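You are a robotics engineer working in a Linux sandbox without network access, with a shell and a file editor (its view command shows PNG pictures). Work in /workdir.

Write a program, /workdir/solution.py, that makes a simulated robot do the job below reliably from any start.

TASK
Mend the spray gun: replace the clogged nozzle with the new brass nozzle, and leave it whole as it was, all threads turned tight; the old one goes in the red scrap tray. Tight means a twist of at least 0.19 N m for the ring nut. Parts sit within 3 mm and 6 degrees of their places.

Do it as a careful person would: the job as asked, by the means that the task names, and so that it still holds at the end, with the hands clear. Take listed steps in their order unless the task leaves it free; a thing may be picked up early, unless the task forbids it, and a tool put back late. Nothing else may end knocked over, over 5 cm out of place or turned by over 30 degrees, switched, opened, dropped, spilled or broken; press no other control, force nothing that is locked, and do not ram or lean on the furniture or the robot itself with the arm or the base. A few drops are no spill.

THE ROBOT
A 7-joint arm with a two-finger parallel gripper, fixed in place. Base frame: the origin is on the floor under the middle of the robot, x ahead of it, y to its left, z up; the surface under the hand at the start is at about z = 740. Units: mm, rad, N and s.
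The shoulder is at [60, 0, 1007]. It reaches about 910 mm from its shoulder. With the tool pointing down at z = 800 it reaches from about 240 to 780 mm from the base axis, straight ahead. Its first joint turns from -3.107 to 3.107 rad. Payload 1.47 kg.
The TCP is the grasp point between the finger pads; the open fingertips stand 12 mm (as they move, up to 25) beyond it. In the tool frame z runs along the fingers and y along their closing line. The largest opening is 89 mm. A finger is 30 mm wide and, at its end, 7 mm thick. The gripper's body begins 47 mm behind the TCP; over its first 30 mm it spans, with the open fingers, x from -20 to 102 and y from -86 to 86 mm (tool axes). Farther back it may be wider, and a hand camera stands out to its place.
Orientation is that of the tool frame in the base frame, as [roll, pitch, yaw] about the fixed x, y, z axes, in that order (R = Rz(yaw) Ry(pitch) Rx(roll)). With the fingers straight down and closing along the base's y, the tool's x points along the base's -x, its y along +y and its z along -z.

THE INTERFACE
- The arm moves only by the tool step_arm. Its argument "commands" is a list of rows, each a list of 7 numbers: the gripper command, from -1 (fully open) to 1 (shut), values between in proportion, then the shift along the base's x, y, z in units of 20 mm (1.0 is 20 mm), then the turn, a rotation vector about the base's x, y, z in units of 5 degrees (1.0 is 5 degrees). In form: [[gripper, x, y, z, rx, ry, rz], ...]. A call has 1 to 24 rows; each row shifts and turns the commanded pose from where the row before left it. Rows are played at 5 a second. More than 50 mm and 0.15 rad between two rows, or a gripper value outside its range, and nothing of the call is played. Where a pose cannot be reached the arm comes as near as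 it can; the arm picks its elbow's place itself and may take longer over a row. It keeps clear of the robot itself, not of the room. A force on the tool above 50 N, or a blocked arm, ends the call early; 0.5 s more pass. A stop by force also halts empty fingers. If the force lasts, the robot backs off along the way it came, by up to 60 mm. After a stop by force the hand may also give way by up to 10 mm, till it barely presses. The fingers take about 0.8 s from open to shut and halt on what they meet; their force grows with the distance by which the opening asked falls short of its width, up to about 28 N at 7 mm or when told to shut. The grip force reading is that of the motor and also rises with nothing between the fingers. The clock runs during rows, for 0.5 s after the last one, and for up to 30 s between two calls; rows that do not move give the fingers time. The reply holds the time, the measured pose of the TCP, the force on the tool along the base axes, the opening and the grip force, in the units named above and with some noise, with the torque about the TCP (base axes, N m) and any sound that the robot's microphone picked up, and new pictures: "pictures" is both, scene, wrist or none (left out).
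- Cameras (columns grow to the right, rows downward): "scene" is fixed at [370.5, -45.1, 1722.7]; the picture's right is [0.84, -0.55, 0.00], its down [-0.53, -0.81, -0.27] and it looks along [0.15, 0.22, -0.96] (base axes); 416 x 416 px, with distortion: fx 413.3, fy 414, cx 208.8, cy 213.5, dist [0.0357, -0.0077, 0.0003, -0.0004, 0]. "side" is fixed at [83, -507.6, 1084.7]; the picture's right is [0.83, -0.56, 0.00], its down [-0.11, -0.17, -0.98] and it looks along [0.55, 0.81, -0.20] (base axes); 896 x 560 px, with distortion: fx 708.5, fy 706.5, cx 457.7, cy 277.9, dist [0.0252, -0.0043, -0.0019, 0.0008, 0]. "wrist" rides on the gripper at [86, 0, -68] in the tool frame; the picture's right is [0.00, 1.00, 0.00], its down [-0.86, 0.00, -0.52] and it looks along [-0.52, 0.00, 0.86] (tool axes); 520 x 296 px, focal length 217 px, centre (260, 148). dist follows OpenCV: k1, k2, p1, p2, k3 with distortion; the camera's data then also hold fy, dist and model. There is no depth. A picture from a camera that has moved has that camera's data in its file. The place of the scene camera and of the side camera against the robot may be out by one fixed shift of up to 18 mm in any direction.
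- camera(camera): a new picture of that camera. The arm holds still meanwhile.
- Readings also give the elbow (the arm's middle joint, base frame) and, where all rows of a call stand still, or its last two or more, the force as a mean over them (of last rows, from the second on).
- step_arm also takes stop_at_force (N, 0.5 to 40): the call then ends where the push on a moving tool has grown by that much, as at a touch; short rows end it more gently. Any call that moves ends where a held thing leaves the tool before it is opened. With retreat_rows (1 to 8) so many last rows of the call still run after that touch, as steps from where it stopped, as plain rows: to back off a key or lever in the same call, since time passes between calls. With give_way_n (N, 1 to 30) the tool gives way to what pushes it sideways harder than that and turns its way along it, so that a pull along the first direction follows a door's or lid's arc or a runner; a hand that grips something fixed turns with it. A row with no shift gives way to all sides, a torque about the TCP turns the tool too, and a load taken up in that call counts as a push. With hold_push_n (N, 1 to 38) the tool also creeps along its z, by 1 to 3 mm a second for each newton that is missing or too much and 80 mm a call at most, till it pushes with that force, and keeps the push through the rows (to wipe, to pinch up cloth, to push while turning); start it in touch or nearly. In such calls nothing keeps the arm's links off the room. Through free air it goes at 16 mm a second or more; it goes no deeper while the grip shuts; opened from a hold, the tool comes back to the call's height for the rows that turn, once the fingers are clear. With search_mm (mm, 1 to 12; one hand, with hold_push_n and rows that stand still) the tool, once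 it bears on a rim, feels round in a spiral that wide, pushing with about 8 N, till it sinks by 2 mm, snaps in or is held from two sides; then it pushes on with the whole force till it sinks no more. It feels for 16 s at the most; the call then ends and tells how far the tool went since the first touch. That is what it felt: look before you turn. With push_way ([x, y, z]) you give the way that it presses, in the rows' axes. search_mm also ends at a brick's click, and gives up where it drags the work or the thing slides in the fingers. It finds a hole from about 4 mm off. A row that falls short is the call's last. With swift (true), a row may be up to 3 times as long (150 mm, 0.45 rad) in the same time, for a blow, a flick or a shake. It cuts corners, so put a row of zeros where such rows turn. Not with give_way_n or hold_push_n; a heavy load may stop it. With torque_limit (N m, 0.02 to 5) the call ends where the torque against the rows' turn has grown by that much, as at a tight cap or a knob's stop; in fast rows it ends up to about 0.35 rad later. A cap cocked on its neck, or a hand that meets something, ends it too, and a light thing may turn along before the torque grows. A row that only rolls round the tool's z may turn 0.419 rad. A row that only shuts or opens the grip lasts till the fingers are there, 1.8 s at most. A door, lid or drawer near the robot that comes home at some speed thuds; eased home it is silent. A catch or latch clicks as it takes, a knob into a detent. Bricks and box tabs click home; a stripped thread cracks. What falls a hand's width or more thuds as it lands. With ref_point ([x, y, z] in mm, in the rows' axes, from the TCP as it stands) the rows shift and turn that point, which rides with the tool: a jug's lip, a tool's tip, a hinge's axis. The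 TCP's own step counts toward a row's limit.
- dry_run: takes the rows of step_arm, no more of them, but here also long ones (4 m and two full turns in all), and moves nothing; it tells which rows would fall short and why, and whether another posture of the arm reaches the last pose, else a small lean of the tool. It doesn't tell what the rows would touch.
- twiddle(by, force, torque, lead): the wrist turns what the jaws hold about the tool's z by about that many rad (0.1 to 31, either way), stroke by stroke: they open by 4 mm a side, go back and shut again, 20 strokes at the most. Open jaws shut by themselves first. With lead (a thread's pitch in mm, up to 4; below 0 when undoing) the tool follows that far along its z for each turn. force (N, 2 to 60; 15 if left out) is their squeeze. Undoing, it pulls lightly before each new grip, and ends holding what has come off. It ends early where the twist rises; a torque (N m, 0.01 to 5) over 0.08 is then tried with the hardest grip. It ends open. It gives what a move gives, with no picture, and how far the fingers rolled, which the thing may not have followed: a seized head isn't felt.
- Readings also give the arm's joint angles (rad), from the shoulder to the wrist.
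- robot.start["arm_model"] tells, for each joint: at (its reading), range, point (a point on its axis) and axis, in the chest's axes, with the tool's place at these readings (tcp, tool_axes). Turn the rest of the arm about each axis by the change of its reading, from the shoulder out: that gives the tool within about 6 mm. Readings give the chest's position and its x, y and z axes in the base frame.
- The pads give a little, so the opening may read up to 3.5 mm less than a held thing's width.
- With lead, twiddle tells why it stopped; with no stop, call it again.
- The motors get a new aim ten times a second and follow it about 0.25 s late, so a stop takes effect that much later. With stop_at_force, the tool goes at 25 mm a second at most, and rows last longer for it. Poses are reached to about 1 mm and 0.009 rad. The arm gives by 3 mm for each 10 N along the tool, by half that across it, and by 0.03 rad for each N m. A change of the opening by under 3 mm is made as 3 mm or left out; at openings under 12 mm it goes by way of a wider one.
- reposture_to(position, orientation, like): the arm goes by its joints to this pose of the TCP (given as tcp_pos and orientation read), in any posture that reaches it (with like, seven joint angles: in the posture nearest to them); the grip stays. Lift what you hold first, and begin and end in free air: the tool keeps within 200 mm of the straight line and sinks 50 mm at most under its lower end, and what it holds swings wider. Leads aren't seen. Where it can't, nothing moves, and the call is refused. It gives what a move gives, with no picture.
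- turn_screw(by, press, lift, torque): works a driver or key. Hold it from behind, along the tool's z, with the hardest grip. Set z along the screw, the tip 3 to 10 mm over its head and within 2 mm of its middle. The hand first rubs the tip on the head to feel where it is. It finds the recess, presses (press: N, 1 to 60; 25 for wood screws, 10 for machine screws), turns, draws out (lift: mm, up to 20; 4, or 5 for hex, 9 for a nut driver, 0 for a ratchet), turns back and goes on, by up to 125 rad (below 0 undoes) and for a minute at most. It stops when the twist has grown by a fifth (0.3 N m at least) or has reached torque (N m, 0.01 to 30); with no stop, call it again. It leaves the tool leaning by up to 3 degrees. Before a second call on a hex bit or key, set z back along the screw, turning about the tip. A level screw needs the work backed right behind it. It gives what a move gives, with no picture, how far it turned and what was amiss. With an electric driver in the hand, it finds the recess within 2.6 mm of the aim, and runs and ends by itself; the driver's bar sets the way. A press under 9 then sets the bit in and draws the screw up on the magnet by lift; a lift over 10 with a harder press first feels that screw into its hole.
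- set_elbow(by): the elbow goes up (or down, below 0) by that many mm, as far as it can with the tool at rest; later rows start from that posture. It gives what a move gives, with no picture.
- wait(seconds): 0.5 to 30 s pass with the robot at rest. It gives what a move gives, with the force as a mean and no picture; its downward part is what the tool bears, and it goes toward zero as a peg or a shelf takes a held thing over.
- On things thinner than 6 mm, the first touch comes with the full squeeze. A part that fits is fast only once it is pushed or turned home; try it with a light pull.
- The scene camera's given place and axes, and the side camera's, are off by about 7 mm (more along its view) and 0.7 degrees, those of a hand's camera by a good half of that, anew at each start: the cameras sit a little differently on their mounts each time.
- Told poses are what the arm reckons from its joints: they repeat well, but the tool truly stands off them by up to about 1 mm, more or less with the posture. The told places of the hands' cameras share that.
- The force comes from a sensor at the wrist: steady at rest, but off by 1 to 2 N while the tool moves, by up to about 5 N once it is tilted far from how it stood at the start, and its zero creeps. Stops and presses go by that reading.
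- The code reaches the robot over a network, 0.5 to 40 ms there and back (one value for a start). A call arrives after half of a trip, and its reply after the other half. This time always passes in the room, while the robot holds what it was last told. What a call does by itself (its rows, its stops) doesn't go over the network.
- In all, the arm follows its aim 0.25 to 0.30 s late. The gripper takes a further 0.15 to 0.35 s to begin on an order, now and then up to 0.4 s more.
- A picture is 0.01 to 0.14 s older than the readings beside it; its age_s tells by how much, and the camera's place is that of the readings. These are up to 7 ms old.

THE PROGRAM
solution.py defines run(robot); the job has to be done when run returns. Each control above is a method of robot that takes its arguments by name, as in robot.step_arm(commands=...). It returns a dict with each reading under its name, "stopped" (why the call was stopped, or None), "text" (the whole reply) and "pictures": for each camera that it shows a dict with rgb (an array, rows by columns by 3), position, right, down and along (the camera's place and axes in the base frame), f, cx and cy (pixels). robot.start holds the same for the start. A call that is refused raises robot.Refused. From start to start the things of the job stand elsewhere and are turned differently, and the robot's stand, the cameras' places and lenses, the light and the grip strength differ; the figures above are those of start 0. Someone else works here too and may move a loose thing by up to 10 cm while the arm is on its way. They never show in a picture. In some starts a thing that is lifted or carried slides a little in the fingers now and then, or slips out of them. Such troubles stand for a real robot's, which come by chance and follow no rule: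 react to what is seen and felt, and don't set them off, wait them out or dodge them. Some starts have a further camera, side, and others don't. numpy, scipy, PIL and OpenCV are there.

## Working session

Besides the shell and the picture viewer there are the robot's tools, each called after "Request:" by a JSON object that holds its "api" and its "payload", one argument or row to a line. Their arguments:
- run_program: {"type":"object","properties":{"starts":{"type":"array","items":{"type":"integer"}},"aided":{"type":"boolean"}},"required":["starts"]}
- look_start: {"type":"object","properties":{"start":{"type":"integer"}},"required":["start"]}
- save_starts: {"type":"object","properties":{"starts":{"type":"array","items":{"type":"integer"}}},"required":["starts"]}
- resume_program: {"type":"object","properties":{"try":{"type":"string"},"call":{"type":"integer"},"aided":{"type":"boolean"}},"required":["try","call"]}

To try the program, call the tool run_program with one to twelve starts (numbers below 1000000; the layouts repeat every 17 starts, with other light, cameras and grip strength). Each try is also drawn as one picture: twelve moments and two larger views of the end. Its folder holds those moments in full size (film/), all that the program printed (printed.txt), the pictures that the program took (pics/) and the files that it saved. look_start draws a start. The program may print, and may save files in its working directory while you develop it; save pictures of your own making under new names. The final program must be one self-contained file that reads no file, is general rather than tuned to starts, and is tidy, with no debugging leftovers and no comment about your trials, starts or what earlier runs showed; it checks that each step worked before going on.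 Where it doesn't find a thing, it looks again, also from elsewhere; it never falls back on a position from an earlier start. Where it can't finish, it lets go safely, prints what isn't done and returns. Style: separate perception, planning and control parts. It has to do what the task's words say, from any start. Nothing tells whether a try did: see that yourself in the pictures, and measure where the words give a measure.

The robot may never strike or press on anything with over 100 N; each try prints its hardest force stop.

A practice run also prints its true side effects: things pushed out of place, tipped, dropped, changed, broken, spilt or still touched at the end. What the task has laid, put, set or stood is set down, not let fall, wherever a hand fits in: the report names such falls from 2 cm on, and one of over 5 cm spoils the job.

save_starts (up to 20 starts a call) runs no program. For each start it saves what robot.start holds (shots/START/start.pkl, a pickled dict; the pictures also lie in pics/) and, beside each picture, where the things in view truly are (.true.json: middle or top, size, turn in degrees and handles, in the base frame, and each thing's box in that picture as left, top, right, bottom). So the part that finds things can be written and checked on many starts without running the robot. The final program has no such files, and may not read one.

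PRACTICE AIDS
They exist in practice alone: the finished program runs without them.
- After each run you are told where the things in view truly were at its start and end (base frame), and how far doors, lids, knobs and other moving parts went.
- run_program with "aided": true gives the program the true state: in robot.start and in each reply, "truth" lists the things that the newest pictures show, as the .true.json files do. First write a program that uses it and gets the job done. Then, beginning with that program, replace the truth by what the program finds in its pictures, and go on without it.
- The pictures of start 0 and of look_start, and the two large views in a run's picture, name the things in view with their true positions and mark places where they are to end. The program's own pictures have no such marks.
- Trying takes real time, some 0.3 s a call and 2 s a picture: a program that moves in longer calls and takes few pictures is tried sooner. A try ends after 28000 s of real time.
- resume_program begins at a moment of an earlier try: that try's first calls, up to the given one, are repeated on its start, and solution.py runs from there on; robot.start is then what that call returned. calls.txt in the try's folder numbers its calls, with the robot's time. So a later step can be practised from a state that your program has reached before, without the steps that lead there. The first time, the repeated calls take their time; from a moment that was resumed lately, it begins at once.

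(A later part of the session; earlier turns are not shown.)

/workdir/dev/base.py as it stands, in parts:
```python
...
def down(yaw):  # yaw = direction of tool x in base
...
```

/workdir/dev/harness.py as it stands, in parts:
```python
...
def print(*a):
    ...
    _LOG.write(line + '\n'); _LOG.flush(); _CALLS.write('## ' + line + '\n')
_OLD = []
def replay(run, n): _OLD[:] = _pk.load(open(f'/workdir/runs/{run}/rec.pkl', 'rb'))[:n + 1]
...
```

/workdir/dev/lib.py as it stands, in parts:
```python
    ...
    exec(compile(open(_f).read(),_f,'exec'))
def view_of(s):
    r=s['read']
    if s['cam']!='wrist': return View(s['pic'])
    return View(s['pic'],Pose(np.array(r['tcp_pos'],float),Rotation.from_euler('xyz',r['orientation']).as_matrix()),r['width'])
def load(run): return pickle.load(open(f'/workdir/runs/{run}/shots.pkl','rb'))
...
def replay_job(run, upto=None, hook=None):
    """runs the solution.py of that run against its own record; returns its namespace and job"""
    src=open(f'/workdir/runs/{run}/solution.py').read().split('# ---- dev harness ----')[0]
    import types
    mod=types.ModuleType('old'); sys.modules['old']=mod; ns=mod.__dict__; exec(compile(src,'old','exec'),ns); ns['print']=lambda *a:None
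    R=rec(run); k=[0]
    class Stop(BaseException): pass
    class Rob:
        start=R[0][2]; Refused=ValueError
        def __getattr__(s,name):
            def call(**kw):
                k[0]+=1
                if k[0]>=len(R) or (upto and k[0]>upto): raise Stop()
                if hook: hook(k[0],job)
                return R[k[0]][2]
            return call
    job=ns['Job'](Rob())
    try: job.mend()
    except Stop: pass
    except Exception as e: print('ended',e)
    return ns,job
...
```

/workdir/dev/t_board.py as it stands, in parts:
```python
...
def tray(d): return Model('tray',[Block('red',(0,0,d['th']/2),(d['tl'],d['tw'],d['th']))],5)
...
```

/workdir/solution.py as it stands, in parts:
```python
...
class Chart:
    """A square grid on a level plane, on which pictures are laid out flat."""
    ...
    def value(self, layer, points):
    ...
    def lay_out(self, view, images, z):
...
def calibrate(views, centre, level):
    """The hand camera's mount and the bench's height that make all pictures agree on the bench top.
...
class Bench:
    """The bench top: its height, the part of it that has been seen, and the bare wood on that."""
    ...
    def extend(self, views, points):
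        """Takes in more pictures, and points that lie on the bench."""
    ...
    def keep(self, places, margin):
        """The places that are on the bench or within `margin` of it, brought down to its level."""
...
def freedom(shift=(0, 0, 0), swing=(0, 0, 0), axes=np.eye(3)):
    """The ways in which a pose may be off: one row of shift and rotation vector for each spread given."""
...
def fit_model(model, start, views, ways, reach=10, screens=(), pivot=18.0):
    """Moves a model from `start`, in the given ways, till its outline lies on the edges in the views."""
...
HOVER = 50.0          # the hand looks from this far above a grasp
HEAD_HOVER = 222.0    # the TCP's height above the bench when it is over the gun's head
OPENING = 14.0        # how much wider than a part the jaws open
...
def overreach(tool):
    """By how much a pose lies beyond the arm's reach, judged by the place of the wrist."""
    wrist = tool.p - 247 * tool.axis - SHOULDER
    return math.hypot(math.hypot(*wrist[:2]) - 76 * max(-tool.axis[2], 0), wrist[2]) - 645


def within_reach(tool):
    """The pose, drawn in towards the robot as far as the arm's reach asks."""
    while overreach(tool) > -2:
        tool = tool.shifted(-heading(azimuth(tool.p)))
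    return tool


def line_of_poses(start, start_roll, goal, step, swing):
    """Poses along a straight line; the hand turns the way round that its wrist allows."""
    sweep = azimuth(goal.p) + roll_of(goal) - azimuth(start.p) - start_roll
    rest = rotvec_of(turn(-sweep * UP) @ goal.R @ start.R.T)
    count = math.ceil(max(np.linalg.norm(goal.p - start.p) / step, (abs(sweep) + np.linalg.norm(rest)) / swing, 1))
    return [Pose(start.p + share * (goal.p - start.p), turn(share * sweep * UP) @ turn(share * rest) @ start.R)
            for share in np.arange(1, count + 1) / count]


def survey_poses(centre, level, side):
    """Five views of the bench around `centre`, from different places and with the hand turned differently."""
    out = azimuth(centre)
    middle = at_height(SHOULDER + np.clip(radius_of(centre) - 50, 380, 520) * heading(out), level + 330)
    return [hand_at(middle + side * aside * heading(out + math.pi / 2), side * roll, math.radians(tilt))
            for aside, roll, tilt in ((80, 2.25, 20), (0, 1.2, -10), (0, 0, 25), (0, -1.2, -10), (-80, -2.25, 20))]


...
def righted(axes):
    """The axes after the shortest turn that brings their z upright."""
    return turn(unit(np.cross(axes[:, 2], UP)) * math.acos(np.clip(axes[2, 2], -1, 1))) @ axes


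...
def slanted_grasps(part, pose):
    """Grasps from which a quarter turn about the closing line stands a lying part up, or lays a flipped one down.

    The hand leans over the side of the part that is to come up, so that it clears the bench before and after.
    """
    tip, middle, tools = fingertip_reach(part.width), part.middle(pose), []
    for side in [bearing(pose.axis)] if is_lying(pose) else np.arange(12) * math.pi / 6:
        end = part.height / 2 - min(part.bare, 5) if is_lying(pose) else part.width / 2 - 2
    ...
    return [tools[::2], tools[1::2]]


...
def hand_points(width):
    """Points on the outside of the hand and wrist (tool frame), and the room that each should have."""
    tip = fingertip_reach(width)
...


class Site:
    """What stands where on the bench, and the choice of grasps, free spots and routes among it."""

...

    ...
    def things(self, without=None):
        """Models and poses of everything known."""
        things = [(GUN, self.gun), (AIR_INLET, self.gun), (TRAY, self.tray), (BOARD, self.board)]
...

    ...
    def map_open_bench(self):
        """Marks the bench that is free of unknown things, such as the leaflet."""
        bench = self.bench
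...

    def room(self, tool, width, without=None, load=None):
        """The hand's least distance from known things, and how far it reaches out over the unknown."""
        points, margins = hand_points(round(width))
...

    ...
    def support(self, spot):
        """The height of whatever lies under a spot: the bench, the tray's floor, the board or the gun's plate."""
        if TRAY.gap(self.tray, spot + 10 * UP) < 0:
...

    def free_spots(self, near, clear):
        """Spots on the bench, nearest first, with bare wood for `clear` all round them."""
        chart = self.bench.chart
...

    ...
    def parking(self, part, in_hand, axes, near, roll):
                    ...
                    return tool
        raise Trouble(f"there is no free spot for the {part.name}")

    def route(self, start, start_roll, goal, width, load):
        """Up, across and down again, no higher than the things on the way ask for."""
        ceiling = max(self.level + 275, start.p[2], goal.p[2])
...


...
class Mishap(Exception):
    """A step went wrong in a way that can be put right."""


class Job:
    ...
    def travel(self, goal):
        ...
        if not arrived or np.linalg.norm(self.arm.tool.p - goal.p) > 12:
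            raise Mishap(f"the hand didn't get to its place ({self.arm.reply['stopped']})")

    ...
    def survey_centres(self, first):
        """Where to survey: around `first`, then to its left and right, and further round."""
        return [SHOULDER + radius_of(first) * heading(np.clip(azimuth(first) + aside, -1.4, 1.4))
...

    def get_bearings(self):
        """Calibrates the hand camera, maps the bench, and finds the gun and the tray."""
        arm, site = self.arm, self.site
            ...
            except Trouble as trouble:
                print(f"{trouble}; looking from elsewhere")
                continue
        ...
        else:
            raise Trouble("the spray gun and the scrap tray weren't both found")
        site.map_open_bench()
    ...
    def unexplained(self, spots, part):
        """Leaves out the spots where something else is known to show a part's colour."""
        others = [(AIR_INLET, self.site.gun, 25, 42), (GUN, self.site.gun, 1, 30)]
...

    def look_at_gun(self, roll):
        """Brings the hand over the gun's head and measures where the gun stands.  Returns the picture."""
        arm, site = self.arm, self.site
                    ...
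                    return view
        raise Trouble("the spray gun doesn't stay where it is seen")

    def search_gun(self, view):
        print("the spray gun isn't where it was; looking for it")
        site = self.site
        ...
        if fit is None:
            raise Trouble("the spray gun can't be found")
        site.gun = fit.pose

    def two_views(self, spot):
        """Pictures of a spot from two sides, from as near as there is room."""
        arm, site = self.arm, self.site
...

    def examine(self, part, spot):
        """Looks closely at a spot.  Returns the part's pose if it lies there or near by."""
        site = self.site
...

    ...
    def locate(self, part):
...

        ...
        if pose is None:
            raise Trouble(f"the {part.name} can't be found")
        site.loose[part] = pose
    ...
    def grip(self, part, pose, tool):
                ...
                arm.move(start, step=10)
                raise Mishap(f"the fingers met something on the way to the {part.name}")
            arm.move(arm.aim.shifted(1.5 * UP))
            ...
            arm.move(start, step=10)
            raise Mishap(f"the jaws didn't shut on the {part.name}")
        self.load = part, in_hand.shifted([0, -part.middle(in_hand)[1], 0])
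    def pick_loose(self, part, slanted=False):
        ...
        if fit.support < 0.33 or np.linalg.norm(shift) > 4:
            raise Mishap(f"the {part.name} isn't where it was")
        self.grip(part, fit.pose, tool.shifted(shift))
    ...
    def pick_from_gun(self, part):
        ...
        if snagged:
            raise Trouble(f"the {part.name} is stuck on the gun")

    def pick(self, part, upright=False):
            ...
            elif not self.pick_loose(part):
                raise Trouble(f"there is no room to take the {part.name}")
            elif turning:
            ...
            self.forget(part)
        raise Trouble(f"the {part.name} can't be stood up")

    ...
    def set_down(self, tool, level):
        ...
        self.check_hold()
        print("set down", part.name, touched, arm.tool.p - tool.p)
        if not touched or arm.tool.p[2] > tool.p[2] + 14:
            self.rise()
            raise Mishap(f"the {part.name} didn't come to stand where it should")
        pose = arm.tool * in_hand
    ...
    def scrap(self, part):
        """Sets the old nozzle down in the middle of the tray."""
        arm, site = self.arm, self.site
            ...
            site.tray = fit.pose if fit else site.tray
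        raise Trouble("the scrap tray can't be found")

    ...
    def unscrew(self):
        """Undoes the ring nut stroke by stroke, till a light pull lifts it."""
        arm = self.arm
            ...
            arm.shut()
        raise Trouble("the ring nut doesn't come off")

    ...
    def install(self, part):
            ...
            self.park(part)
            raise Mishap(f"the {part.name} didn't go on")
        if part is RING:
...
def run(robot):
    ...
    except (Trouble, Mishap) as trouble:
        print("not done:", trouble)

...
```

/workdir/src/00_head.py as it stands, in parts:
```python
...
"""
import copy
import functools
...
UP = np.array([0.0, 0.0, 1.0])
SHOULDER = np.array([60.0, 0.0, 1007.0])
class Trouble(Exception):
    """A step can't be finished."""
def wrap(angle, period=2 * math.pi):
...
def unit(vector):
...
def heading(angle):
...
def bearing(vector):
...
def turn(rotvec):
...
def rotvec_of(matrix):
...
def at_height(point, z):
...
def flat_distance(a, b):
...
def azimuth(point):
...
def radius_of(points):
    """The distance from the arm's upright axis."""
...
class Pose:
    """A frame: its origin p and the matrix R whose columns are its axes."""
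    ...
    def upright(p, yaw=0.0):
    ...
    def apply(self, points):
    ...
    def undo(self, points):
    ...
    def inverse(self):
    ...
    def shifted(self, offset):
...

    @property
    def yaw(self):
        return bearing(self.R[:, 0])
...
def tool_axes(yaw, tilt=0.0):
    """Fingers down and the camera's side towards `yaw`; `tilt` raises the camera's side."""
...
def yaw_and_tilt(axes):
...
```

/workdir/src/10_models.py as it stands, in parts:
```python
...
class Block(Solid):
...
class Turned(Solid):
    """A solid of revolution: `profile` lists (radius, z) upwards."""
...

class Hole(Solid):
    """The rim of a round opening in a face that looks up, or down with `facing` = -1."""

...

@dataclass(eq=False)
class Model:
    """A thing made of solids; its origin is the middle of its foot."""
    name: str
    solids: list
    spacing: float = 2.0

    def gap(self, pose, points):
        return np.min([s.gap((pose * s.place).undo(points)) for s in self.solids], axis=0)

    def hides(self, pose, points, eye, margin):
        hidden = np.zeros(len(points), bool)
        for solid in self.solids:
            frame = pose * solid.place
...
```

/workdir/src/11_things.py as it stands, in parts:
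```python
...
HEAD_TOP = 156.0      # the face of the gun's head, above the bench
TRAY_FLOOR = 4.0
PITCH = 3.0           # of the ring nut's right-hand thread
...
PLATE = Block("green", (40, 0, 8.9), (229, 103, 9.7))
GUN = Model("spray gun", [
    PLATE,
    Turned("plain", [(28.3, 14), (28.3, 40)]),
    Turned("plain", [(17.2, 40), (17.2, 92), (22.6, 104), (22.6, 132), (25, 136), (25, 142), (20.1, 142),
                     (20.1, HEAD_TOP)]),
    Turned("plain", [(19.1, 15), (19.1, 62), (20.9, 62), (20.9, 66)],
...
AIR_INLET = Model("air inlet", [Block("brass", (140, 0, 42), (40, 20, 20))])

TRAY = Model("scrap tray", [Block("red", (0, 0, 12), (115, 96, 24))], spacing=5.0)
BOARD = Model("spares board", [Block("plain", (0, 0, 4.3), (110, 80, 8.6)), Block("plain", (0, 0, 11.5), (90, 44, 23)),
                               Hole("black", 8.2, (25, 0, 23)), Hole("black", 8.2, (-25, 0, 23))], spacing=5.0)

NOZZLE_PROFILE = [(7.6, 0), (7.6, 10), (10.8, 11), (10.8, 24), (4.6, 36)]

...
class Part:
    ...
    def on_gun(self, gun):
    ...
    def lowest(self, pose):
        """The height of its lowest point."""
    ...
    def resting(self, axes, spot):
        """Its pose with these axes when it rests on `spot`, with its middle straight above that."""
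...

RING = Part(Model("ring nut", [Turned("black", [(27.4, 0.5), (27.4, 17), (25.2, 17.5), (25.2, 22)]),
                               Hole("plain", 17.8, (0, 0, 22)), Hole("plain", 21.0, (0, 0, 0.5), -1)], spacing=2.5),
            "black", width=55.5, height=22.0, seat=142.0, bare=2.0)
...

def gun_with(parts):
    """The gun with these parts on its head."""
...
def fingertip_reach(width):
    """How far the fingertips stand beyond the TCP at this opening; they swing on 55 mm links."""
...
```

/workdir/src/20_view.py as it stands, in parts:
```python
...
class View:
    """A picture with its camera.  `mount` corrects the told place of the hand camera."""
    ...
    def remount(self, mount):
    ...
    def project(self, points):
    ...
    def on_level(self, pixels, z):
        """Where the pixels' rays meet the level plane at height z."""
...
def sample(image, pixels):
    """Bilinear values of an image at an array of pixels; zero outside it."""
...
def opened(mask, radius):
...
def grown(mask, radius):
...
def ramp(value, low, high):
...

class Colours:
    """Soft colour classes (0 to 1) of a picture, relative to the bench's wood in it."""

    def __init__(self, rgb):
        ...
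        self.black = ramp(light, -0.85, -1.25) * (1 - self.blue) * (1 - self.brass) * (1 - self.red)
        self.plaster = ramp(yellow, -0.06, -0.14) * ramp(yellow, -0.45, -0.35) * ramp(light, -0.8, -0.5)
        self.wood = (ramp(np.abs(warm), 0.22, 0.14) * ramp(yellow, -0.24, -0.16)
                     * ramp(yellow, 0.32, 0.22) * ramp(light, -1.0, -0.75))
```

View /tmp/m.png

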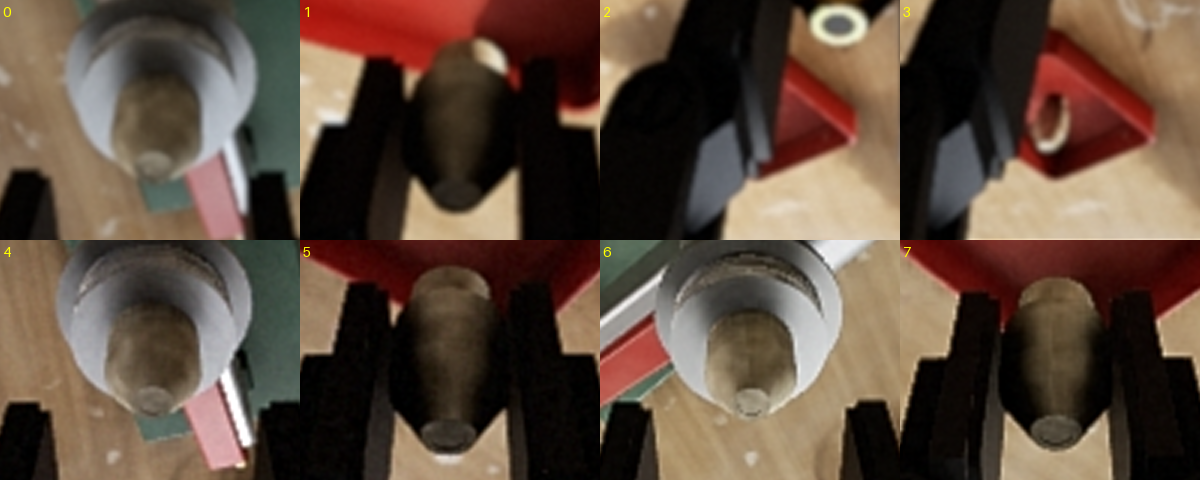

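```bash
cd /workdir && cp -r src /tmp/src_old && python - <<'EOF'
p='src/11_things.py'; s=open(p).read()
s=s.replace('''TRAY = Model("scrap tray", [Block("red", (0, 0, 12), (115, 96, 24))], spacing=5.0)
''','''TRAY = Model("scrap tray", [Block("red", (0, 0, 12), (115, 96, 24))], spacing=5.0)
TRAY_SHELL = Model("scrap tray", [Block("red", (0, 0, TRAY_FLOOR / 2), (115, 96, TRAY_FLOOR)),
                                  *(Block("red", (side * 54.5, 0, 12), (6, 96, 24)) for side in (-1, 1)),
                                  *(Block("red", (0, side * 45, 12), (115, 6, 24)) for side in (-1, 1))])
''')
s=s.replace('''NOZZLE_PROFILE = [(7.6, 0), (7.6, 10), (10.8, 11), (10.8, 24), (4.6, 36)]''','''NOZZLE_PROFILE = [(7.6, 0), (7.6, 10), (10.8, 11), (10.8, 24), (4.8, 36)]''')
a=s.index('@dataclass(eq=False)\nclass Part'); b=s.index('    @property\n    def name')
s=s[:a]+'''@dataclass(eq=False)
class Part:
    """A part of the gun's head.  Its origin is the middle of its foot, its z axis points up on the gun."""
    model: Model
    colour: str
    width: float          # across the jaws
    height: float
    seat: float           # the height of its foot above the bench when it sits on the gun
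    bare: float           # how much of it stays free below the fingertips
    entry: float = 0.0    # how far above its seat it comes to rest when it is only set on
    keyed: bool = False   # whether it has to be in line with the gun's handle

'''+s[b:]
a=s.index('RING = Part('); b=s.index('def gun_with')
s=s[:a]+'''RING = Part(Model("ring nut", [Turned("black", [(27.4, 0.5), (27.4, 17), (25.6, 17.5), (25.6, 22)]),
                               Rim("plain", 25.7, (0, 0, 22)), Rim("plain", 17.4, (0, 0, 22)),
                               Rim("plain", 21.0, (0, 0, 0.5), facing=-1)], spacing=2.5),
            "black", width=55.5, height=22.0, seat=142.0, bare=2.0, entry=11.5)
CAP = Part(Model("air cap", [Turned("blue", [(19.6, 0), (19.6, 3.7), (16, 3.7), (16, 22), (15.6, 23.6)]),
                             Block("blue", (11.8, 0, 28), (4.8, 8.6, 13)),
                             Block("blue", (-11.8, 0, 28), (4.8, 8.6, 13)),
                             Rim("plain", 15.7, (0, 0, 23.6)), Rim("plain", 8.1, (0, 0, 23.6))]),
           "blue", width=32.5, height=36.0, seat=HEAD_TOP, bare=7.0, keyed=True)
OLD_NOZZLE = Part(Model("clogged nozzle", [Turned("plain", NOZZLE_PROFILE), Rim("plain", 4.9, (0, 0, 36))], spacing=1.5),
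                  "changed", width=22.0, height=36.0, seat=144.0, bare=14.0)
NEW_NOZZLE = Part(Model("brass nozzle", [Turned("brass", NOZZLE_PROFILE), Rim("plain", 4.9, (0, 0, 36)),
                                         Rim("plain", 2.8, (0, 0, 36))], spacing=1.5),
                  "brass", width=22.0, height=36.0, seat=144.0, bare=14.0)


'''+s[b:]
s=s.replace('Hole(','Rim(')
open(p,'w').write(s)
p='src/10_models.py'; s=open(p).read()
s=s.replace('''class Hole(Solid):
    """The rim of a round opening in a face that looks up, or down with `facing` = -1."""''','''class Rim(Solid):
    """A round edge in a face that looks up, or down with `facing` = -1."""''')
open(p,'w').write(s)

p='src/20_view.py'; s=open(p).read()
s=s.replace('''        self.plaster = ramp(yellow, -0.06, -0.14) * ramp(yellow, -0.45, -0.35) * ramp(light, -0.8, -0.5)
''','''        self.beige = ramp(np.abs(warm), 0.26, 0.16) * ramp(np.abs(yellow), 0.32, 0.22)
        self.changed = np.zeros_like(light)
''')
s=s.replace('''class Colours:
    """Soft colour classes (0 to 1) of a picture, relative to the bench's wood in it."""
''','''class Colours:
    """Soft colour classes (0 to 1) of a picture, relative to the bench's wood in it."""
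''')
s=s.rstrip('\n')+'''


def mark_changes(view, earlier, level):
    """Marks the small things in a view that an earlier one from the same place doesn't show."""
    pixels = np.dstack(np.meshgrid(np.arange(view.size[0]), np.arange(view.size[1])))
    difference = view.colours.log - sample(earlier.colours.log, earlier.project(view.on_level(pixels, level)))
    difference = cv2.GaussianBlur(difference, (0, 0), 1.2) - cv2.GaussianBlur(difference, (0, 0), 15)
    size = cv2.GaussianBlur(np.abs(difference).max(-1), (0, 0), 2.0)
    view.colours.changed = ramp(size, 0.05, 0.16) * earlier.clear
    return view


'''
open(p,'w').write(s)
EOF
cat > src/23_find.py <<'EOF'
SLIDING = freedom(shift=(8, 8, 0), swing=(0, 0, 0.1))


def colour_map(views, chart, colour, z):
    """For each cell of the level z, the share of the views that see this colour there."""
    layers = np.array([chart.lay_out(view, [getattr(view.colours, colour) * view.clear, view.clear], z)
                       for view in views])
    return layers[:, 0].sum(0) / np.maximum(layers[:, 1].sum(0), 1)


def likely_places(views, colour, z, footprint, size, turns=1, least=0.3):
    """Poses on the level z, best first, where a footprint is filled with a colour and its surroundings are not."""
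    cell = 5.0 if size > 100 else 3.0
    chart = Chart(SHOULDER + (330, 0, 0), 1600, cell)
    seen = colour_map(views, chart, colour, z)
    steps = np.arange(-(size / 2 + 30) // cell, (size / 2 + 30) // cell + 1.5) * cell
    x, y = np.meshgrid(steps - steps.mean(), steps - steps.mean())
    yaws, scores = np.arange(turns) * math.pi / turns, []
    for yaw in yaws:
        inside = footprint(x * math.cos(yaw) + y * math.sin(yaw), y * math.cos(yaw) - x * math.sin(yaw))
        around = grown(inside, round(24 / cell)) & ~grown(inside, round(11 / cell))
        scores.append(cv2.filter2D(seen, -1, inside / inside.sum() - around / around.sum()))
    best = np.max(scores, axis=0) * (radius_of(chart.xy) > 200) * (radius_of(chart.xy) < 830)
    rows, columns = np.nonzero((best > least) & (best == ndimage.maximum_filter(best, round(size / cell))))
    return [Pose.upright(chart.points((column, row), z), yaws[np.argmax([score[row, column] for score in scores])])
            for row, column in sorted(zip(rows, columns), key=lambda place: -best[place])]


def rectangle(block):
    return lambda x, y: (abs(x) < block.high[0]) & (abs(y) < block.high[1])


def best_fit(model, starts, views, ways, least, **options):
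    """The best of the fits from several starting poses, or None if even that is poor."""
    fits = [fit_model(model, start, views, ways, **options) for start in starts]
    return max((fit for fit in fits if fit.support >= least), key=lambda fit: fit.support, default=None)


def find_gun(views, level, least=0.3):
    places = likely_places(views, "green", level + 12, rectangle(PLATE), 250, turns=24, least=0.2)
    starts = [Pose.upright(at_height(place.p - PLATE.place.p[0] * heading(place.yaw + half), level), place.yaw + half)
              for place in places[:3] for half in (0, math.pi)]
    return best_fit(GUN, starts, views, SLIDING, least)


def find_tray(views, bench):
    places = likely_places(views, "red", bench.level + 14, rectangle(TRAY.solids[0]), 150, turns=18)
    return best_fit(TRAY, bench.keep(places, 100)[:3], views, SLIDING, 0.35)


def find_board(views, bench):
    """The spares board has the bench's colour, so it is found by its two holes."""
    places = likely_places(views, "black", bench.level + 23, lambda x, y: np.hypot(abs(x) - 25, y) < 7, 66, turns=24)
    return best_fit(BOARD, bench.keep(places, 60)[:6], views, SLIDING, 0.38, reach=6)


def scrap_area(view, tray):
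    """How much of the red tray's inside, in square mm, has the old nozzle's colour."""
    x, y = np.meshgrid(np.arange(-46, 47), np.arange(-36, 37))
    pixels = view.project(tray.apply(np.dstack([x, y, np.full(x.shape, 15)])))
    return sample(view.colours.beige * view.clear, pixels).sum()


def part_spots(part, views, bench):
    """Spots on the bench, likeliest first, where there is something of a part's colour and size."""
    radius = 0.42 * part.width
    places = likely_places(views, part.colour, bench.level + 14, lambda x, y: np.hypot(x, y) < radius, 2.4 * radius)
    return sorted((place.p for place in bench.keep(places, 70)), key=lambda spot: bench.inside(spot) < 0)


def resting_axes(part):
    """The ways in which a part may come to rest: on its foot, upside down, and on its side."""
    eighths = np.arange(8) * math.pi / 4
    spins = [turn(angle * UP) for angle in (eighths[:4] if part.keyed else [0.0])]
    ends = [np.eye(3)] + ([turn([0, math.pi, 0])] if part in (RING, CAP) else [])
    side = turn([0, math.radians(101 if part is CAP else 90), 0])
    return [axes @ spin for axes in ends + [turn(yaw * UP) @ side for yaw in eighths] for spin in spins]


def find_part(part, spots, views, screens):
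    """Fits a loose part near the spots."""
    starts = [part.resting(axes, spot) for spot in spots for axes in resting_axes(part)]
    ways = freedom(shift=(6, 6, 4), swing=(0.04, 0.04, 0.3))
    least = 0.2 if part is OLD_NOZZLE else 0.3
    return best_fit(part.model, starts, views, ways, least, screens=screens, pivot=part.height / 2)


def find_on_head(part, gun, views, screens):
    """Fits a part that stands on the gun's head, on its seat or above it."""
    seat = part.on_gun(gun)
    yaws = seat.yaw + (np.arange(6) * math.pi / 6 if part.keyed else np.zeros(1))
    starts = [Pose.upright(seat.p + higher * UP, yaw) for higher in (0, 12, 24) for yaw in yaws]
    ways = freedom(shift=(3, 3, 4), swing=(0.03, 0.03, 0.2 if part.keyed else 0))
    return best_fit(part.model, starts, views, ways, 0.3, screens=screens, pivot=part.height / 2)


def find_in_jaws(part, in_hand, view):
    """Fits an upright part in the jaws, down which it may have slid."""
    starts = [(view.tool * in_hand).shifted(-lower * UP) for lower in (0, 4, 8, 12)]
    ways = freedom(shift=(0.5, 0.7, 2), swing=(0, 0, 0.05 if part.keyed else 0), axes=view.tool.R)
    return best_fit(part.model, starts, [view], ways, 0.2, reach=6, pivot=part.height / 2)


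EOF
cat > src/30_plan.py <<'EOF'
# ============================================================================
# Planning
# ============================================================================

ROLL_LIMIT = 2.25     # of the camera's side, from the outward direction
WRIST = 247.0         # the wrist's distance behind the TCP
HOVER = 50.0          # the hand looks from this far behind a grasp
HEAD_HOVER = 232.0    # the TCP's height above the bench when it is over the gun's head
OPENING = 14.0        # how much wider than a part the jaws open
LEAN_SEEN = 0.06      # a smaller lean of a part is within the error of the pictures


@dataclass
class Grasp:
    tool: Pose
    width: float              # of the part between the jaws
    cost: float = 0.0         # how much less sure it is than the best of its kind
    extra: float = OPENING    # how much wider the jaws open

    @property
    def opening(self):
        return self.width + self.extra


@dataclass
class Load:
    """A part in the jaws, with its pose in the tool frame."""
    part: Part
    pose: Pose
    grasp: Grasp


def roll_of(tool):
    return wrap(yaw_and_tilt(tool.R)[0] - azimuth(tool.p))


def hand_at(point, roll, tilt=0.0):
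    return Pose(np.array(point, float), tool_axes(azimuth(point) + roll, tilt))


def backed_off(tool, by):
    return tool.shifted(-by * tool.axis)


def overreach(tool):
    """By how much a pose lies beyond the arm's reach, judged by the place of the wrist."""
    wrist = backed_off(tool, WRIST).p - SHOULDER
    return math.hypot(math.hypot(*wrist[:2]) - 76 * max(-tool.axis[2], 0), wrist[2]) - 645


def is_reachable(tool):
    slant = math.pi - tool.lean
    return (overreach(tool) < 5 and radius_of(backed_off(tool, WRIST).p) > 200 + 70 * slant
            and abs(roll_of(tool)) < ROLL_LIMIT - 0.4 * slant)


def within_reach(tool):
    """The pose, drawn in towards the robot as far as the arm's reach asks."""
    for _ in range(400):
        if overreach(tool) < -2:
            break
        tool = tool.shifted(-heading(azimuth(tool.p)))
    return tool


def line_of_poses(start, start_roll, goal, step, swing):
    """Poses along a straight line; the hand turns the way round that its wrist allows."""
    sweep = azimuth(goal.p) + roll_of(goal) - azimuth(start.p) - start_roll
    rest = rotvec_of(turn(-sweep * UP) @ goal.R @ start.R.T)
    count = math.ceil(max(np.linalg.norm(goal.p - start.p) / step, (abs(sweep) + np.linalg.norm(rest)) / swing, 1))
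    return [Pose(start.p + share * (goal.p - start.p), turn(share * sweep * UP) @ turn(share * rest) @ start.R)
            for share in np.arange(1, count + 1) / count]


def survey_poses(centre, level, side):
    """Five views of the bench around `centre`, from different places and with the hand turned differently."""
    out = azimuth(centre)
    middle = at_height(SHOULDER + np.clip(radius_of(centre) - 50, 380, 520) * heading(out), level + 330)
    return [hand_at(middle + side * aside * heading(out + math.pi / 2), side * roll, math.radians(tilt))
            for aside, roll, tilt in ((80, 2.25, 20), (0, 1.2, -10), (0, 0, 25), (0, -1.2, -10), (-80, -2.25, 20))]


def is_lying(pose):
    return abs(pose.axis[2]) < 0.7


def is_upright(pose):
    return pose.axis[2] >= 0.7


def righted(axes):
    """The axes after the shortest turn that brings their z upright."""
    return turn(unit(np.cross(axes[:, 2], UP)) * math.acos(np.clip(axes[2, 2], -1, 1))) @ axes


def axial_grasps(part, pose):
    """Grasps from above along the axis of an upright part: the ones with which it goes on the gun."""
    axis = pose.axis if pose.lean > LEAN_SEEN else UP
    lean = turn(np.cross(UP, axis))
    return [Grasp(Pose(part.middle(pose) + (part.hold + higher - part.height / 2) * axis, lean @ tool_axes(yaw)),
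                  part.width, cost=2 * higher)
            for higher in (0, 2.5) for yaw in np.arange(36) * math.pi / 18]


def pinches(part, pose, width, axes, foot_room):
    """Grasps with these tool axes that have the part's middle at different places on the pads."""
    tip, grasps = fingertip_reach(width), []
    for aside, depth in itertools.product((0, -4.5, 4.5, -9, 9), (9, 6.5, 4)):
        tool = Pose(part.middle(pose) - axes @ (aside, 0, tip - depth), axes)
        corners = tool.apply([(-15, 0, tip), (15, 0, tip)])
        if corners[:, 2].min() > part.lowest(pose) + 1.5 and pose.undo(corners)[:, 2].min() > foot_room:
            grasps.append(Grasp(tool, width, cost=0.4 * abs(aside) + 0.3 * (9 - depth) ** 2))
    return grasps


def turning_grasps(part, pose):
    """Grasps from which a quarter turn about the closing line stands a lying part up, or lays a flipped one down.

    The hand leans over the side of the part that is to come up, so that it clears the bench before and after.
    """
    sides = [bearing(pose.axis)] if is_lying(pose) else np.arange(12) * math.pi / 6
    return [grasp for side in sides for yaw, tilt in ((side, -33), (side + math.pi, 57))
            for grasp in pinches(part, pose, part.width, tool_axes(yaw, math.radians(tilt)), min(part.bare, 5))]


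def quarter_turned(axes, tool):
    """A part's axes after the quarter turn that goes with a turning grasp."""
    if abs(axes[2, 2]) < 0.7:
        return righted(axes)
    return turn(unit(np.cross(UP, tool.axis)) * math.pi / 2) @ axes


def moving_grasps(part, pose):
    """All grasps with a level closing line, good enough to carry a part to a better place."""
    along = bearing(pose.axis)
    lines = [(yaw, part.width) for yaw in ([along] if is_lying(pose) else np.arange(9) * math.pi / 9)]
    lines += [(along + math.pi / 2, part.height)] if is_lying(pose) and part is not CAP else []
    return [dataclasses.replace(grasp, cost=grasp.cost + abs(tilt) / 8 + 6 * (width != part.width))
            for (yaw, width), half, tilt in itertools.product(lines, (0, math.pi), (0, -20, 20, -38, 38, 55))
            for grasp in pinches(part, pose, width, tool_axes(yaw + half, math.radians(tilt)),
                                 5 if part is CAP else -math.inf)]


def fitting_grasps(part, pose):
    """The grasps that bring a part nearer to going on the gun."""
    return axial_grasps(part, pose) if is_upright(pose) else turning_grasps(part, pose)


@functools.lru_cache(maxsize=None)
def hand_points(width):
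    """Points on the outside of the hand and wrist (tool frame), and the room that each should have."""
    tip = fingertip_reach(width)
    finger = [(x, side * (width / 2 + out), tip - back) for x in np.linspace(-15, 15, 7) for side in (-1, 1)
              for out, back in ((0, 0), (4, 0), (8, 0), (13, 15), (20, 32))]
    body = [(x, side * (width / 2 + out), z) for x in (-12, 12) for side in (-1, 1)
            for out, z in ((28, -30), (46, -52), (36, -72))]
    body += [(x * thick, y, z) for thick, z in ((26, -45), (31, -75), (36, -110), (40, -150))
             for x in (-1, 1) for y in (-50, -25, 0, 25, 50)]
    body += [(x, y, z) for x in (-57, 70, 108) for y in (-25, 0, 25) for z in (-80 if x < 0 else -50, -118)]
    body += [55 * heading(angle) + z * UP for angle in np.arange(8) * math.pi / 4 for z in (-180, -215, -250, -290)]
    return np.array(finger + body, float), np.array([0.0] * len(finger) + [6.0] * len(body))


def forearm_points(tool):
    """Points on the underside of the forearm, which rises from the wrist towards the robot."""
    wrist = backed_off(tool, WRIST).p
    out, across = heading(azimuth(wrist)), heading(azimuth(wrist) + math.pi / 2)
    return np.array([wrist - back * out + aside * across + (0.4 * back - 75) * UP
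                     for back in (50, 100, 150) for aside in (-50, 0, 50)])


class Site:
    """What stands where on the bench, and the choice of grasps, free spots and routes among it."""

    def __init__(self):
        self.bench = Bench()
        self.gun = self.tray = self.board = None
        self.mounted = [OLD_NOZZLE, CAP, RING]
        self.loose = {}
        self.open_depth = None
        self.failed = []      # hand poses that didn't work

    @property
    def level(self):
        return self.bench.level

    def things(self, without=None):
        """Models and poses of everything known."""
        things = [(GUN, self.gun), (AIR_INLET, self.gun), (TRAY_SHELL, self.tray), (BOARD, self.board)]
        things += [(part.model, part.on_gun(self.gun)) for part in self.mounted if part is not without]
        things += [(part.model, pose) for part, pose in self.loose.items() if part is not without]
        return [(model, pose) for model, pose in things if pose is not None]

    def gap(self, points, without=None):
        return np.min([model.gap(pose, points) for model, pose in self.things(without)], axis=0)

    def support(self, spot):
        """The height of whatever lies under a spot: the bench, the tray's floor, the board or the gun's plate."""
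        heights = np.arange(0.5, 26.0)
        gaps = [model.gap(pose, at_height(spot, self.level) + heights[:, None] * UP)
                for model, pose in self.things() if model in (GUN, BOARD, TRAY_SHELL)]
        return self.level + heights[np.min(gaps, axis=0) < 0].max(initial=0.0)

    def unexplained(self, spots, part):
        """Leaves out the spots where something else is known to show a part's colour."""
        others = [(AIR_INLET, self.gun, 15, 42), (GUN, self.gun, 1, 28)]
        others += [(other.model, pose, 5, 12) for other, pose in self.loose.items() if other is not part]
        return [spot for spot in spots
                if all(model.gap(pose, spot + height * UP) > least for model, pose, least, height in others)]

    def is_on_head(self, pose):
        return pose.p[2] > self.level + HEAD_TOP - 30

    def is_seated(self, part, pose):
        seat = part.on_gun(self.gun)
        return (flat_distance(pose.p, seat.p) < 2.5 and abs(pose.p[2] - seat.p[2]) < 2.5 and pose.lean < 0.08
                and (not part.keyed or abs(wrap(pose.yaw - seat.yaw, math.pi)) < math.radians(3.5)))

    def map_open_bench(self):
        """Marks the bench that is free of unknown things, such as the leaflet."""
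        bench = self.bench
        known = self.gap(np.dstack([bench.chart.xy, np.full(bench.top.shape, self.level + 10)])) < 45
        self.open_depth = bench.chart.depth(~opened(~(bench.top & bench.wood | known), 4))

    def room(self, tool, width, without=None, load=None):
        """The hand's least distance from known things, and how far it reaches out over the unknown."""
        points, margins = hand_points(round(width))
        points, margins = np.vstack([tool.apply(points), forearm_points(tool)]), np.pad(margins, (0, 9), "edge")
        height = points[:, 2] - self.level
        gap = min((self.gap(points, without) - margins).min(), height[margins > 0].min() + 8)
        if load is not None:
            size = math.hypot(load.part.width, load.part.height) / 2
            gap = min(gap, self.gap(load.part.middle(tool * load.pose)[None])[0] - size)
        beyond = -self.bench.chart.value(self.open_depth, points) - 0.3 * height
        return gap, beyond[height < 290].max(initial=0.0)

    def merit(self, grasp, part, roll):
        """Higher for a surer grasp with more room, and with less turning from `roll`."""
        tool = grasp.tool
        if not is_reachable(tool) or any(np.linalg.norm(tool.p - other.p) < 5 and np.trace(tool.R.T @ other.R) > 2.9
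                                         for other in self.failed):
            return -math.inf
        gap, overhang = self.room(tool, grasp.opening, part)
        if gap < 0.5:
            return -math.inf
        return 3 * min(gap, 4) + min(gap, 15) - 0.25 * overhang - abs(roll_of(tool) - roll) - grasp.cost

    def has_way_in(self, grasp, part):
        hover = backed_off(grasp.tool, HOVER)
        way = [backed_off(grasp.tool, by) for by in (12, 30)] + [hover.shifted(by * UP) for by in range(0, 200, 30)]
        return all(self.room(tool, grasp.opening, part)[0] > 0.5 for tool in way)

    def ranked(self, grasps, part, roll):
        """The grasps that can be done, best first; where room is short the jaws open less."""
        grasps = grasps + [dataclasses.replace(grasp, cost=grasp.cost + 7, extra=OPENING / 2) for grasp in grasps]
        merits = np.array([self.merit(grasp, part, roll) for grasp in grasps])
        return (grasps[k] for k in np.argsort(-merits) if merits[k] > -math.inf and self.has_way_in(grasps[k], part))

    def best(self, grasps, part, roll):
        return next(self.ranked(grasps, part, roll), None)

    def free_spots(self, near, clear):
        """Spots on the bench, nearest first, with bare wood for `clear` all round them."""
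        chart = self.bench.chart
        spots = np.dstack([chart.xy, np.full(chart.xy.shape[:2], self.level)])[::5, ::5].reshape(-1, 3)
        spots = spots[(radius_of(spots) > 340) & (radius_of(spots) < 630) & (self.bench.inside(spots) > clear)]
        spots = spots[(chart.value(self.open_depth, spots) > clear) & (self.gap(spots + 10 * UP) > clear)]
        return spots[np.argsort(np.linalg.norm((spots - near)[:, :2], axis=1))]

    def set_downs(self, load, axes, spot, roll):
        """Ways, best first, to rest a held part on a spot, with these axes turned about the vertical."""
        tools = [load.part.resting(turn(yaw * UP) @ axes, spot) * load.pose.inverse()
                 for yaw in np.arange(12) * math.pi / 6]
        return self.ranked([Grasp(tool, load.grasp.width) for tool in tools], load.part, roll)

    def parking(self, load, axes, near, roll):
        """A way to set a held part down on a free spot, with room to go on with it from there."""
        part = load.part
        for clear in (85, 65, 45):
            for spot in self.free_spots(near, clear)[:30]:
                for way in itertools.islice(self.set_downs(load, axes, spot, roll), 4):
                    then = self.best(fitting_grasps(part, way.tool * load.pose), part, roll)
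                    if then and min(self.room(g.tool, g.opening, part)[0] for g in (way, then)) > clear / 6:
                        return way
        raise Trouble(f"there is no free spot for the {part.name}")

    def seating(self, load, roll):
        """The hand pose, turned as nearly by `roll` as may be, that has the held part on its seat."""
        seat = load.part.on_gun(self.gun)
        yaws = (0, math.pi) if load.part.keyed else np.arange(180) * math.pi / 90
        return min((Pose(seat.p, seat.R @ turn(yaw * UP)) * load.pose.inverse() for yaw in yaws),
                   key=lambda tool: abs(roll_of(tool) - roll))

    def route(self, start, start_roll, goal, width, load):
        """Up, across and down again, no higher than the things on the way ask for."""
        ceiling = max(self.level + 275, start.p[2], goal.p[2])
        for height in np.append(np.arange(max(start.p[2], goal.p[2]), ceiling, 25), ceiling):
            first, second = (within_reach(Pose(at_height(end.p, height), end.R)) for end in (start, goal))
            rooms = np.array([self.room(tool, width, load=load)
                              for tool in line_of_poses(first, start_roll, second, 20, 0.25)[:-1] or [first]])
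            if rooms[:, 0].min() > 10 and rooms[:, 1].max() < 25:
                break
        return [first, second, goal]


EOF
cat > src/40_arm.py <<'EOF'
# ============================================================================
# Control
# ============================================================================

GIVE = np.array([0.2, 0.2, 0.3])   # how far the arm gives for each newton


class Arm:
    """Moves the hand through absolute poses, and keeps the latest readings."""

    def __init__(self, robot):
        self.robot = robot
        self.jaws = -1.0
        self.mount = Pose.upright((0, 0, 0))
        self.tare = np.zeros(4)
        self.read(robot.start)
        self.aim = self.tool

    def read(self, reply):
        self.reply = reply
        axes = Rotation.from_euler("xyz", reply["orientation"]).as_matrix()
        self.tool = Pose(np.array(reply["tcp_pos"], float), axes)
        self.force = np.array(reply["force"], float) - self.tare[:3]
        self.twist = reply["moment"][2] - self.tare[3]
        self.width = reply["width"]

    @property
    def roll(self):
        """The hand's turn from the outward direction, counted on past half a turn as the wrist is."""
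        wrist = -self.reply["joint angles"][6]
        return wrist + wrap(roll_of(self.aim) - wrist)

    def rows(self, poses):
        return [[self.jaws, *((new.p - old.p) / 20).tolist(), *(np.degrees(rotvec_of(new.R @ old.R.T)) / 5).tolist()]
                for old, new in zip([self.aim, *poses], poses)]

    def play(self, poses, **options):
        """Goes through the poses, one row each, in whole tenths of a mm.  Returns whether there was no stop."""
        poses = [Pose(self.aim.p + np.round(pose.p - self.aim.p, 1), pose.R) for pose in poses]
        for first in range(0, len(poses), 24):
            batch = poses[first:first + 24]
            self.read(self.robot.step_arm(commands=self.rows(batch), **options))
            if self.reply["stopped"]:
                self.aim = self.tool
                return False
            self.aim = batch[-1]
        return True

    def move(self, *goals, step=32.0, **options):
        poses, roll = [self.aim], self.roll
        for goal in goals:
            poses += line_of_poses(poses[-1], roll, goal, step, 0.14)
            roll = roll_of(goal)
        return self.play(poses[1:], **options)

    def feel(self, goal, force=3.0):
        """Moves slowly till the goal or a touch.  Returns whether it touched."""
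        return not self.move(goal, step=3.0, stop_at_force=force)

    def search(self):
        """Feels round in a spiral, pushing lightly, till the held part sinks into its place."""
        if self.play([self.aim] * 2, hold_push_n=5, search_mm=6, push_way=[0, 0, -1]):
            self.aim = self.tool.shifted(-GIVE * self.force * UP)

    def zero_force(self):
        self.tare = self.tare + [*self.force, self.twist]
        self.read(self.reply)

    def comply(self, push=0.0):
        """Goes along with something fixed that the jaws hold, till it only presses down on it with `push`."""
        excess = self.force - push * UP
        if np.linalg.norm(excess) > 2.0:
            self.play([self.aim.shifted(GIVE * excess)])

    def spin(self, angle, rate=0.4, lead=0.0, **options):
        """Turns the hand about the vertical, anticlockwise from above, and rises by `lead` for each turn."""
        count = math.ceil(abs(angle) / rate)
        return self.play([Pose(self.aim.p + lead * part / math.tau * UP, turn(part * UP) @ self.aim.R)
                          for part in np.arange(1, count + 1) * angle / count], **options)

    def open(self, width):
        jaws = float(np.clip(1 - 2 * width / 89, -1, 1))
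        if jaws != self.jaws:
            self.jaws = jaws
            self.play([self.aim])

    def shut(self):
        self.open(0)

    def holds(self, width):
        return self.jaws == 1 and abs(self.width - width) < 0.12 * width + 2

    def rest(self):
        """Stands still, for steady readings."""
        self.play([self.aim] * 2)

    def look(self):
        self.play([self.aim], pictures="wrist")
        return View(self.reply["pictures"]["wrist"], self.tool, self.width).remount(self.mount)

    def overview(self):
        return View(self.robot.camera(camera="scene")["pictures"]["scene"])

    def raise_elbow(self):
        self.read(self.robot.set_elbow(by=150))


EOF
cat > src/50_job.py <<'EOF'
# ============================================================================
# The job
# ============================================================================

TRIES = 10
STROKE = 4.0          # the turn of one stroke on the ring nut
SNUG = 0.12           # the twist that tells that the ring nut has met its seat
TIGHT = 0.30          # the twist that it is given
TIGHT_ENOUGH = 0.22   # the least that counts, with a margin for the sensor


class Mishap(Exception):
    """A step went wrong in a way that can be put right."""


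def persevere(step, *arguments):
    """Does a step, and again after each mishap."""
    for _ in range(TRIES):
        try:
            return step(*arguments)
        except Mishap as mishap:
            print(f"{mishap}; putting that right")
    raise Trouble("one step went wrong too often")


class Job:
    def __init__(self, robot):
        self.arm = Arm(robot)
        self.site = Site()
        self.load = None
        self.hints = {}          # for parts whose place isn't known: spots to look at first
        self.first_views = []    # the bench as it was at the start
        self.scrapped = False

    # -- getting about ---------------------------------------------------------

    def travel(self, goal):
        arm = self.arm
        arrived = arm.move(*self.site.route(arm.aim, arm.roll, goal, arm.width, self.load))
        self.check_hold()
        if not arrived or np.linalg.norm(arm.tool.p - goal.p) > 12:
            self.rise()
            raise Mishap("the hand didn't get to its place")

    def rise(self, by=HOVER):
        self.arm.move(within_reach(backed_off(self.arm.aim, by)), step=15)
        self.check_hold()

    def check_hold(self):
        if self.load and not self.arm.holds(self.load.grasp.width):
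            lost, self.load = self.load, None
            self.hints[lost.part] = [at_height(self.arm.tool.p, self.site.level)]
            self.arm.open(lost.grasp.opening)
            raise Mishap(f"the {lost.part.name} has slipped out")

    # -- finding things --------------------------------------------------------

    def views_from(self, poses):
        """Pictures from poses high above everything on the bench."""
        arm, views = self.arm, []
        arm.move(within_reach(Pose(at_height(arm.aim.p, max(arm.aim.p[2], self.site.level + 290)), arm.aim.R)))
        for pose in poses:
            arm.move(pose)
            views.append(arm.look())
        return views

    def survey(self, centre):
        return self.views_from(survey_poses(centre, self.site.level, math.copysign(1, self.arm.roll)))

    def survey_centres(self, first):
        """Where to survey: around `first`, then to its left and right, and further round."""
        return [SHOULDER + radius_of(first) * heading(np.clip(azimuth(first) + aside, -1.4, 1.4))
                for aside in (0, 0.45, -0.45, 0.9, -0.9)]

    def get_bearings(self):
        """Calibrates the hand camera, maps the bench, and finds the gun and the tray."""
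        arm, site = self.arm, self.site
        arm.raise_elbow()
        sightings = [find_gun([view], site.level) for view in (arm.look(), arm.overview())]
        sighting = max(filter(None, sightings), key=lambda fit: fit.support, default=None)
        for centre in self.survey_centres(sighting.pose.p if sighting else arm.tool.p):
            views = self.survey(centre)
            try:
                arm.mount, site.bench.level, points = calibrate(views, centre, site.level)
            except Trouble as trouble:
                print(f"{trouble}; looking from elsewhere")
                continue
            site.bench.extend(views, points)
            self.first_views += views
            fits = find_gun(views, site.level), find_tray(views, site.bench), find_board(views, site.bench)
            site.gun, site.tray, site.board = (fit.pose if fit else old for fit, old
                                               in zip(fits, (site.gun, site.tray, site.board)))
            if site.gun and site.tray:
                break
        else:
            raise Trouble("the spray gun and the scrap tray weren't both found")
        site.map_open_bench()
        self.hints[NEW_NOZZLE] = site.unexplained(part_spots(NEW_NOZZLE, views, site.bench), NEW_NOZZLE)[:3]
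        side = math.copysign(1, arm.roll)
        close = [self.look_at_gun(side * roll) for roll in (2.0, 0.4, -1.2)]
        arm.mount, site.bench.level, _ = calibrate(views + close, centre, site.level)
        site.gun = Pose(at_height(site.gun.p, site.level), site.gun.R)
        site.gun = fit_model(gun_with(site.mounted), site.gun, close, freedom((4, 4, 1), (0, 0, 0.05)), reach=5).pose
        dbg("calib", arm.mount.p, site.level, site.gun.p)

    def look_at_gun(self, roll):
        """Brings the hand over the gun's head and measures where the gun stands.  Returns the picture."""
        arm, site = self.arm, self.site
        for _ in range(TRIES):
            self.travel(within_reach(hand_at(site.gun.p + HEAD_HOVER * UP, roll)))
            view = arm.look()
            arm.zero_force()
            self.check_hold()
            screens = [(self.load.part.model, arm.tool * self.load.pose)] if self.load else []
            fit = fit_model(gun_with(site.mounted), site.gun, [view], SLIDING, reach=6, screens=screens)
            dbg("gun", fit.pose.p, fit.pose.p - site.gun.p, round(math.degrees(fit.pose.yaw), 1), round(fit.support, 2))
            if fit.support < 0.33:
                self.search_gun(view)
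            else:
                moved, site.gun = flat_distance(fit.pose.p, site.gun.p), fit.pose
                if moved < 4:
                    return view
        raise Trouble("the spray gun doesn't stay where it is seen")

    def search_gun(self, view):
        print("the spray gun isn't where it was; looking for it")
        site = self.site
        views = itertools.chain([[view]], map(self.survey, self.survey_centres(site.gun.p)))
        fit = next(filter(None, (find_gun(some, site.gun.p[2]) for some in views)), None)
        if fit is None:
            raise Trouble("the spray gun can't be found")
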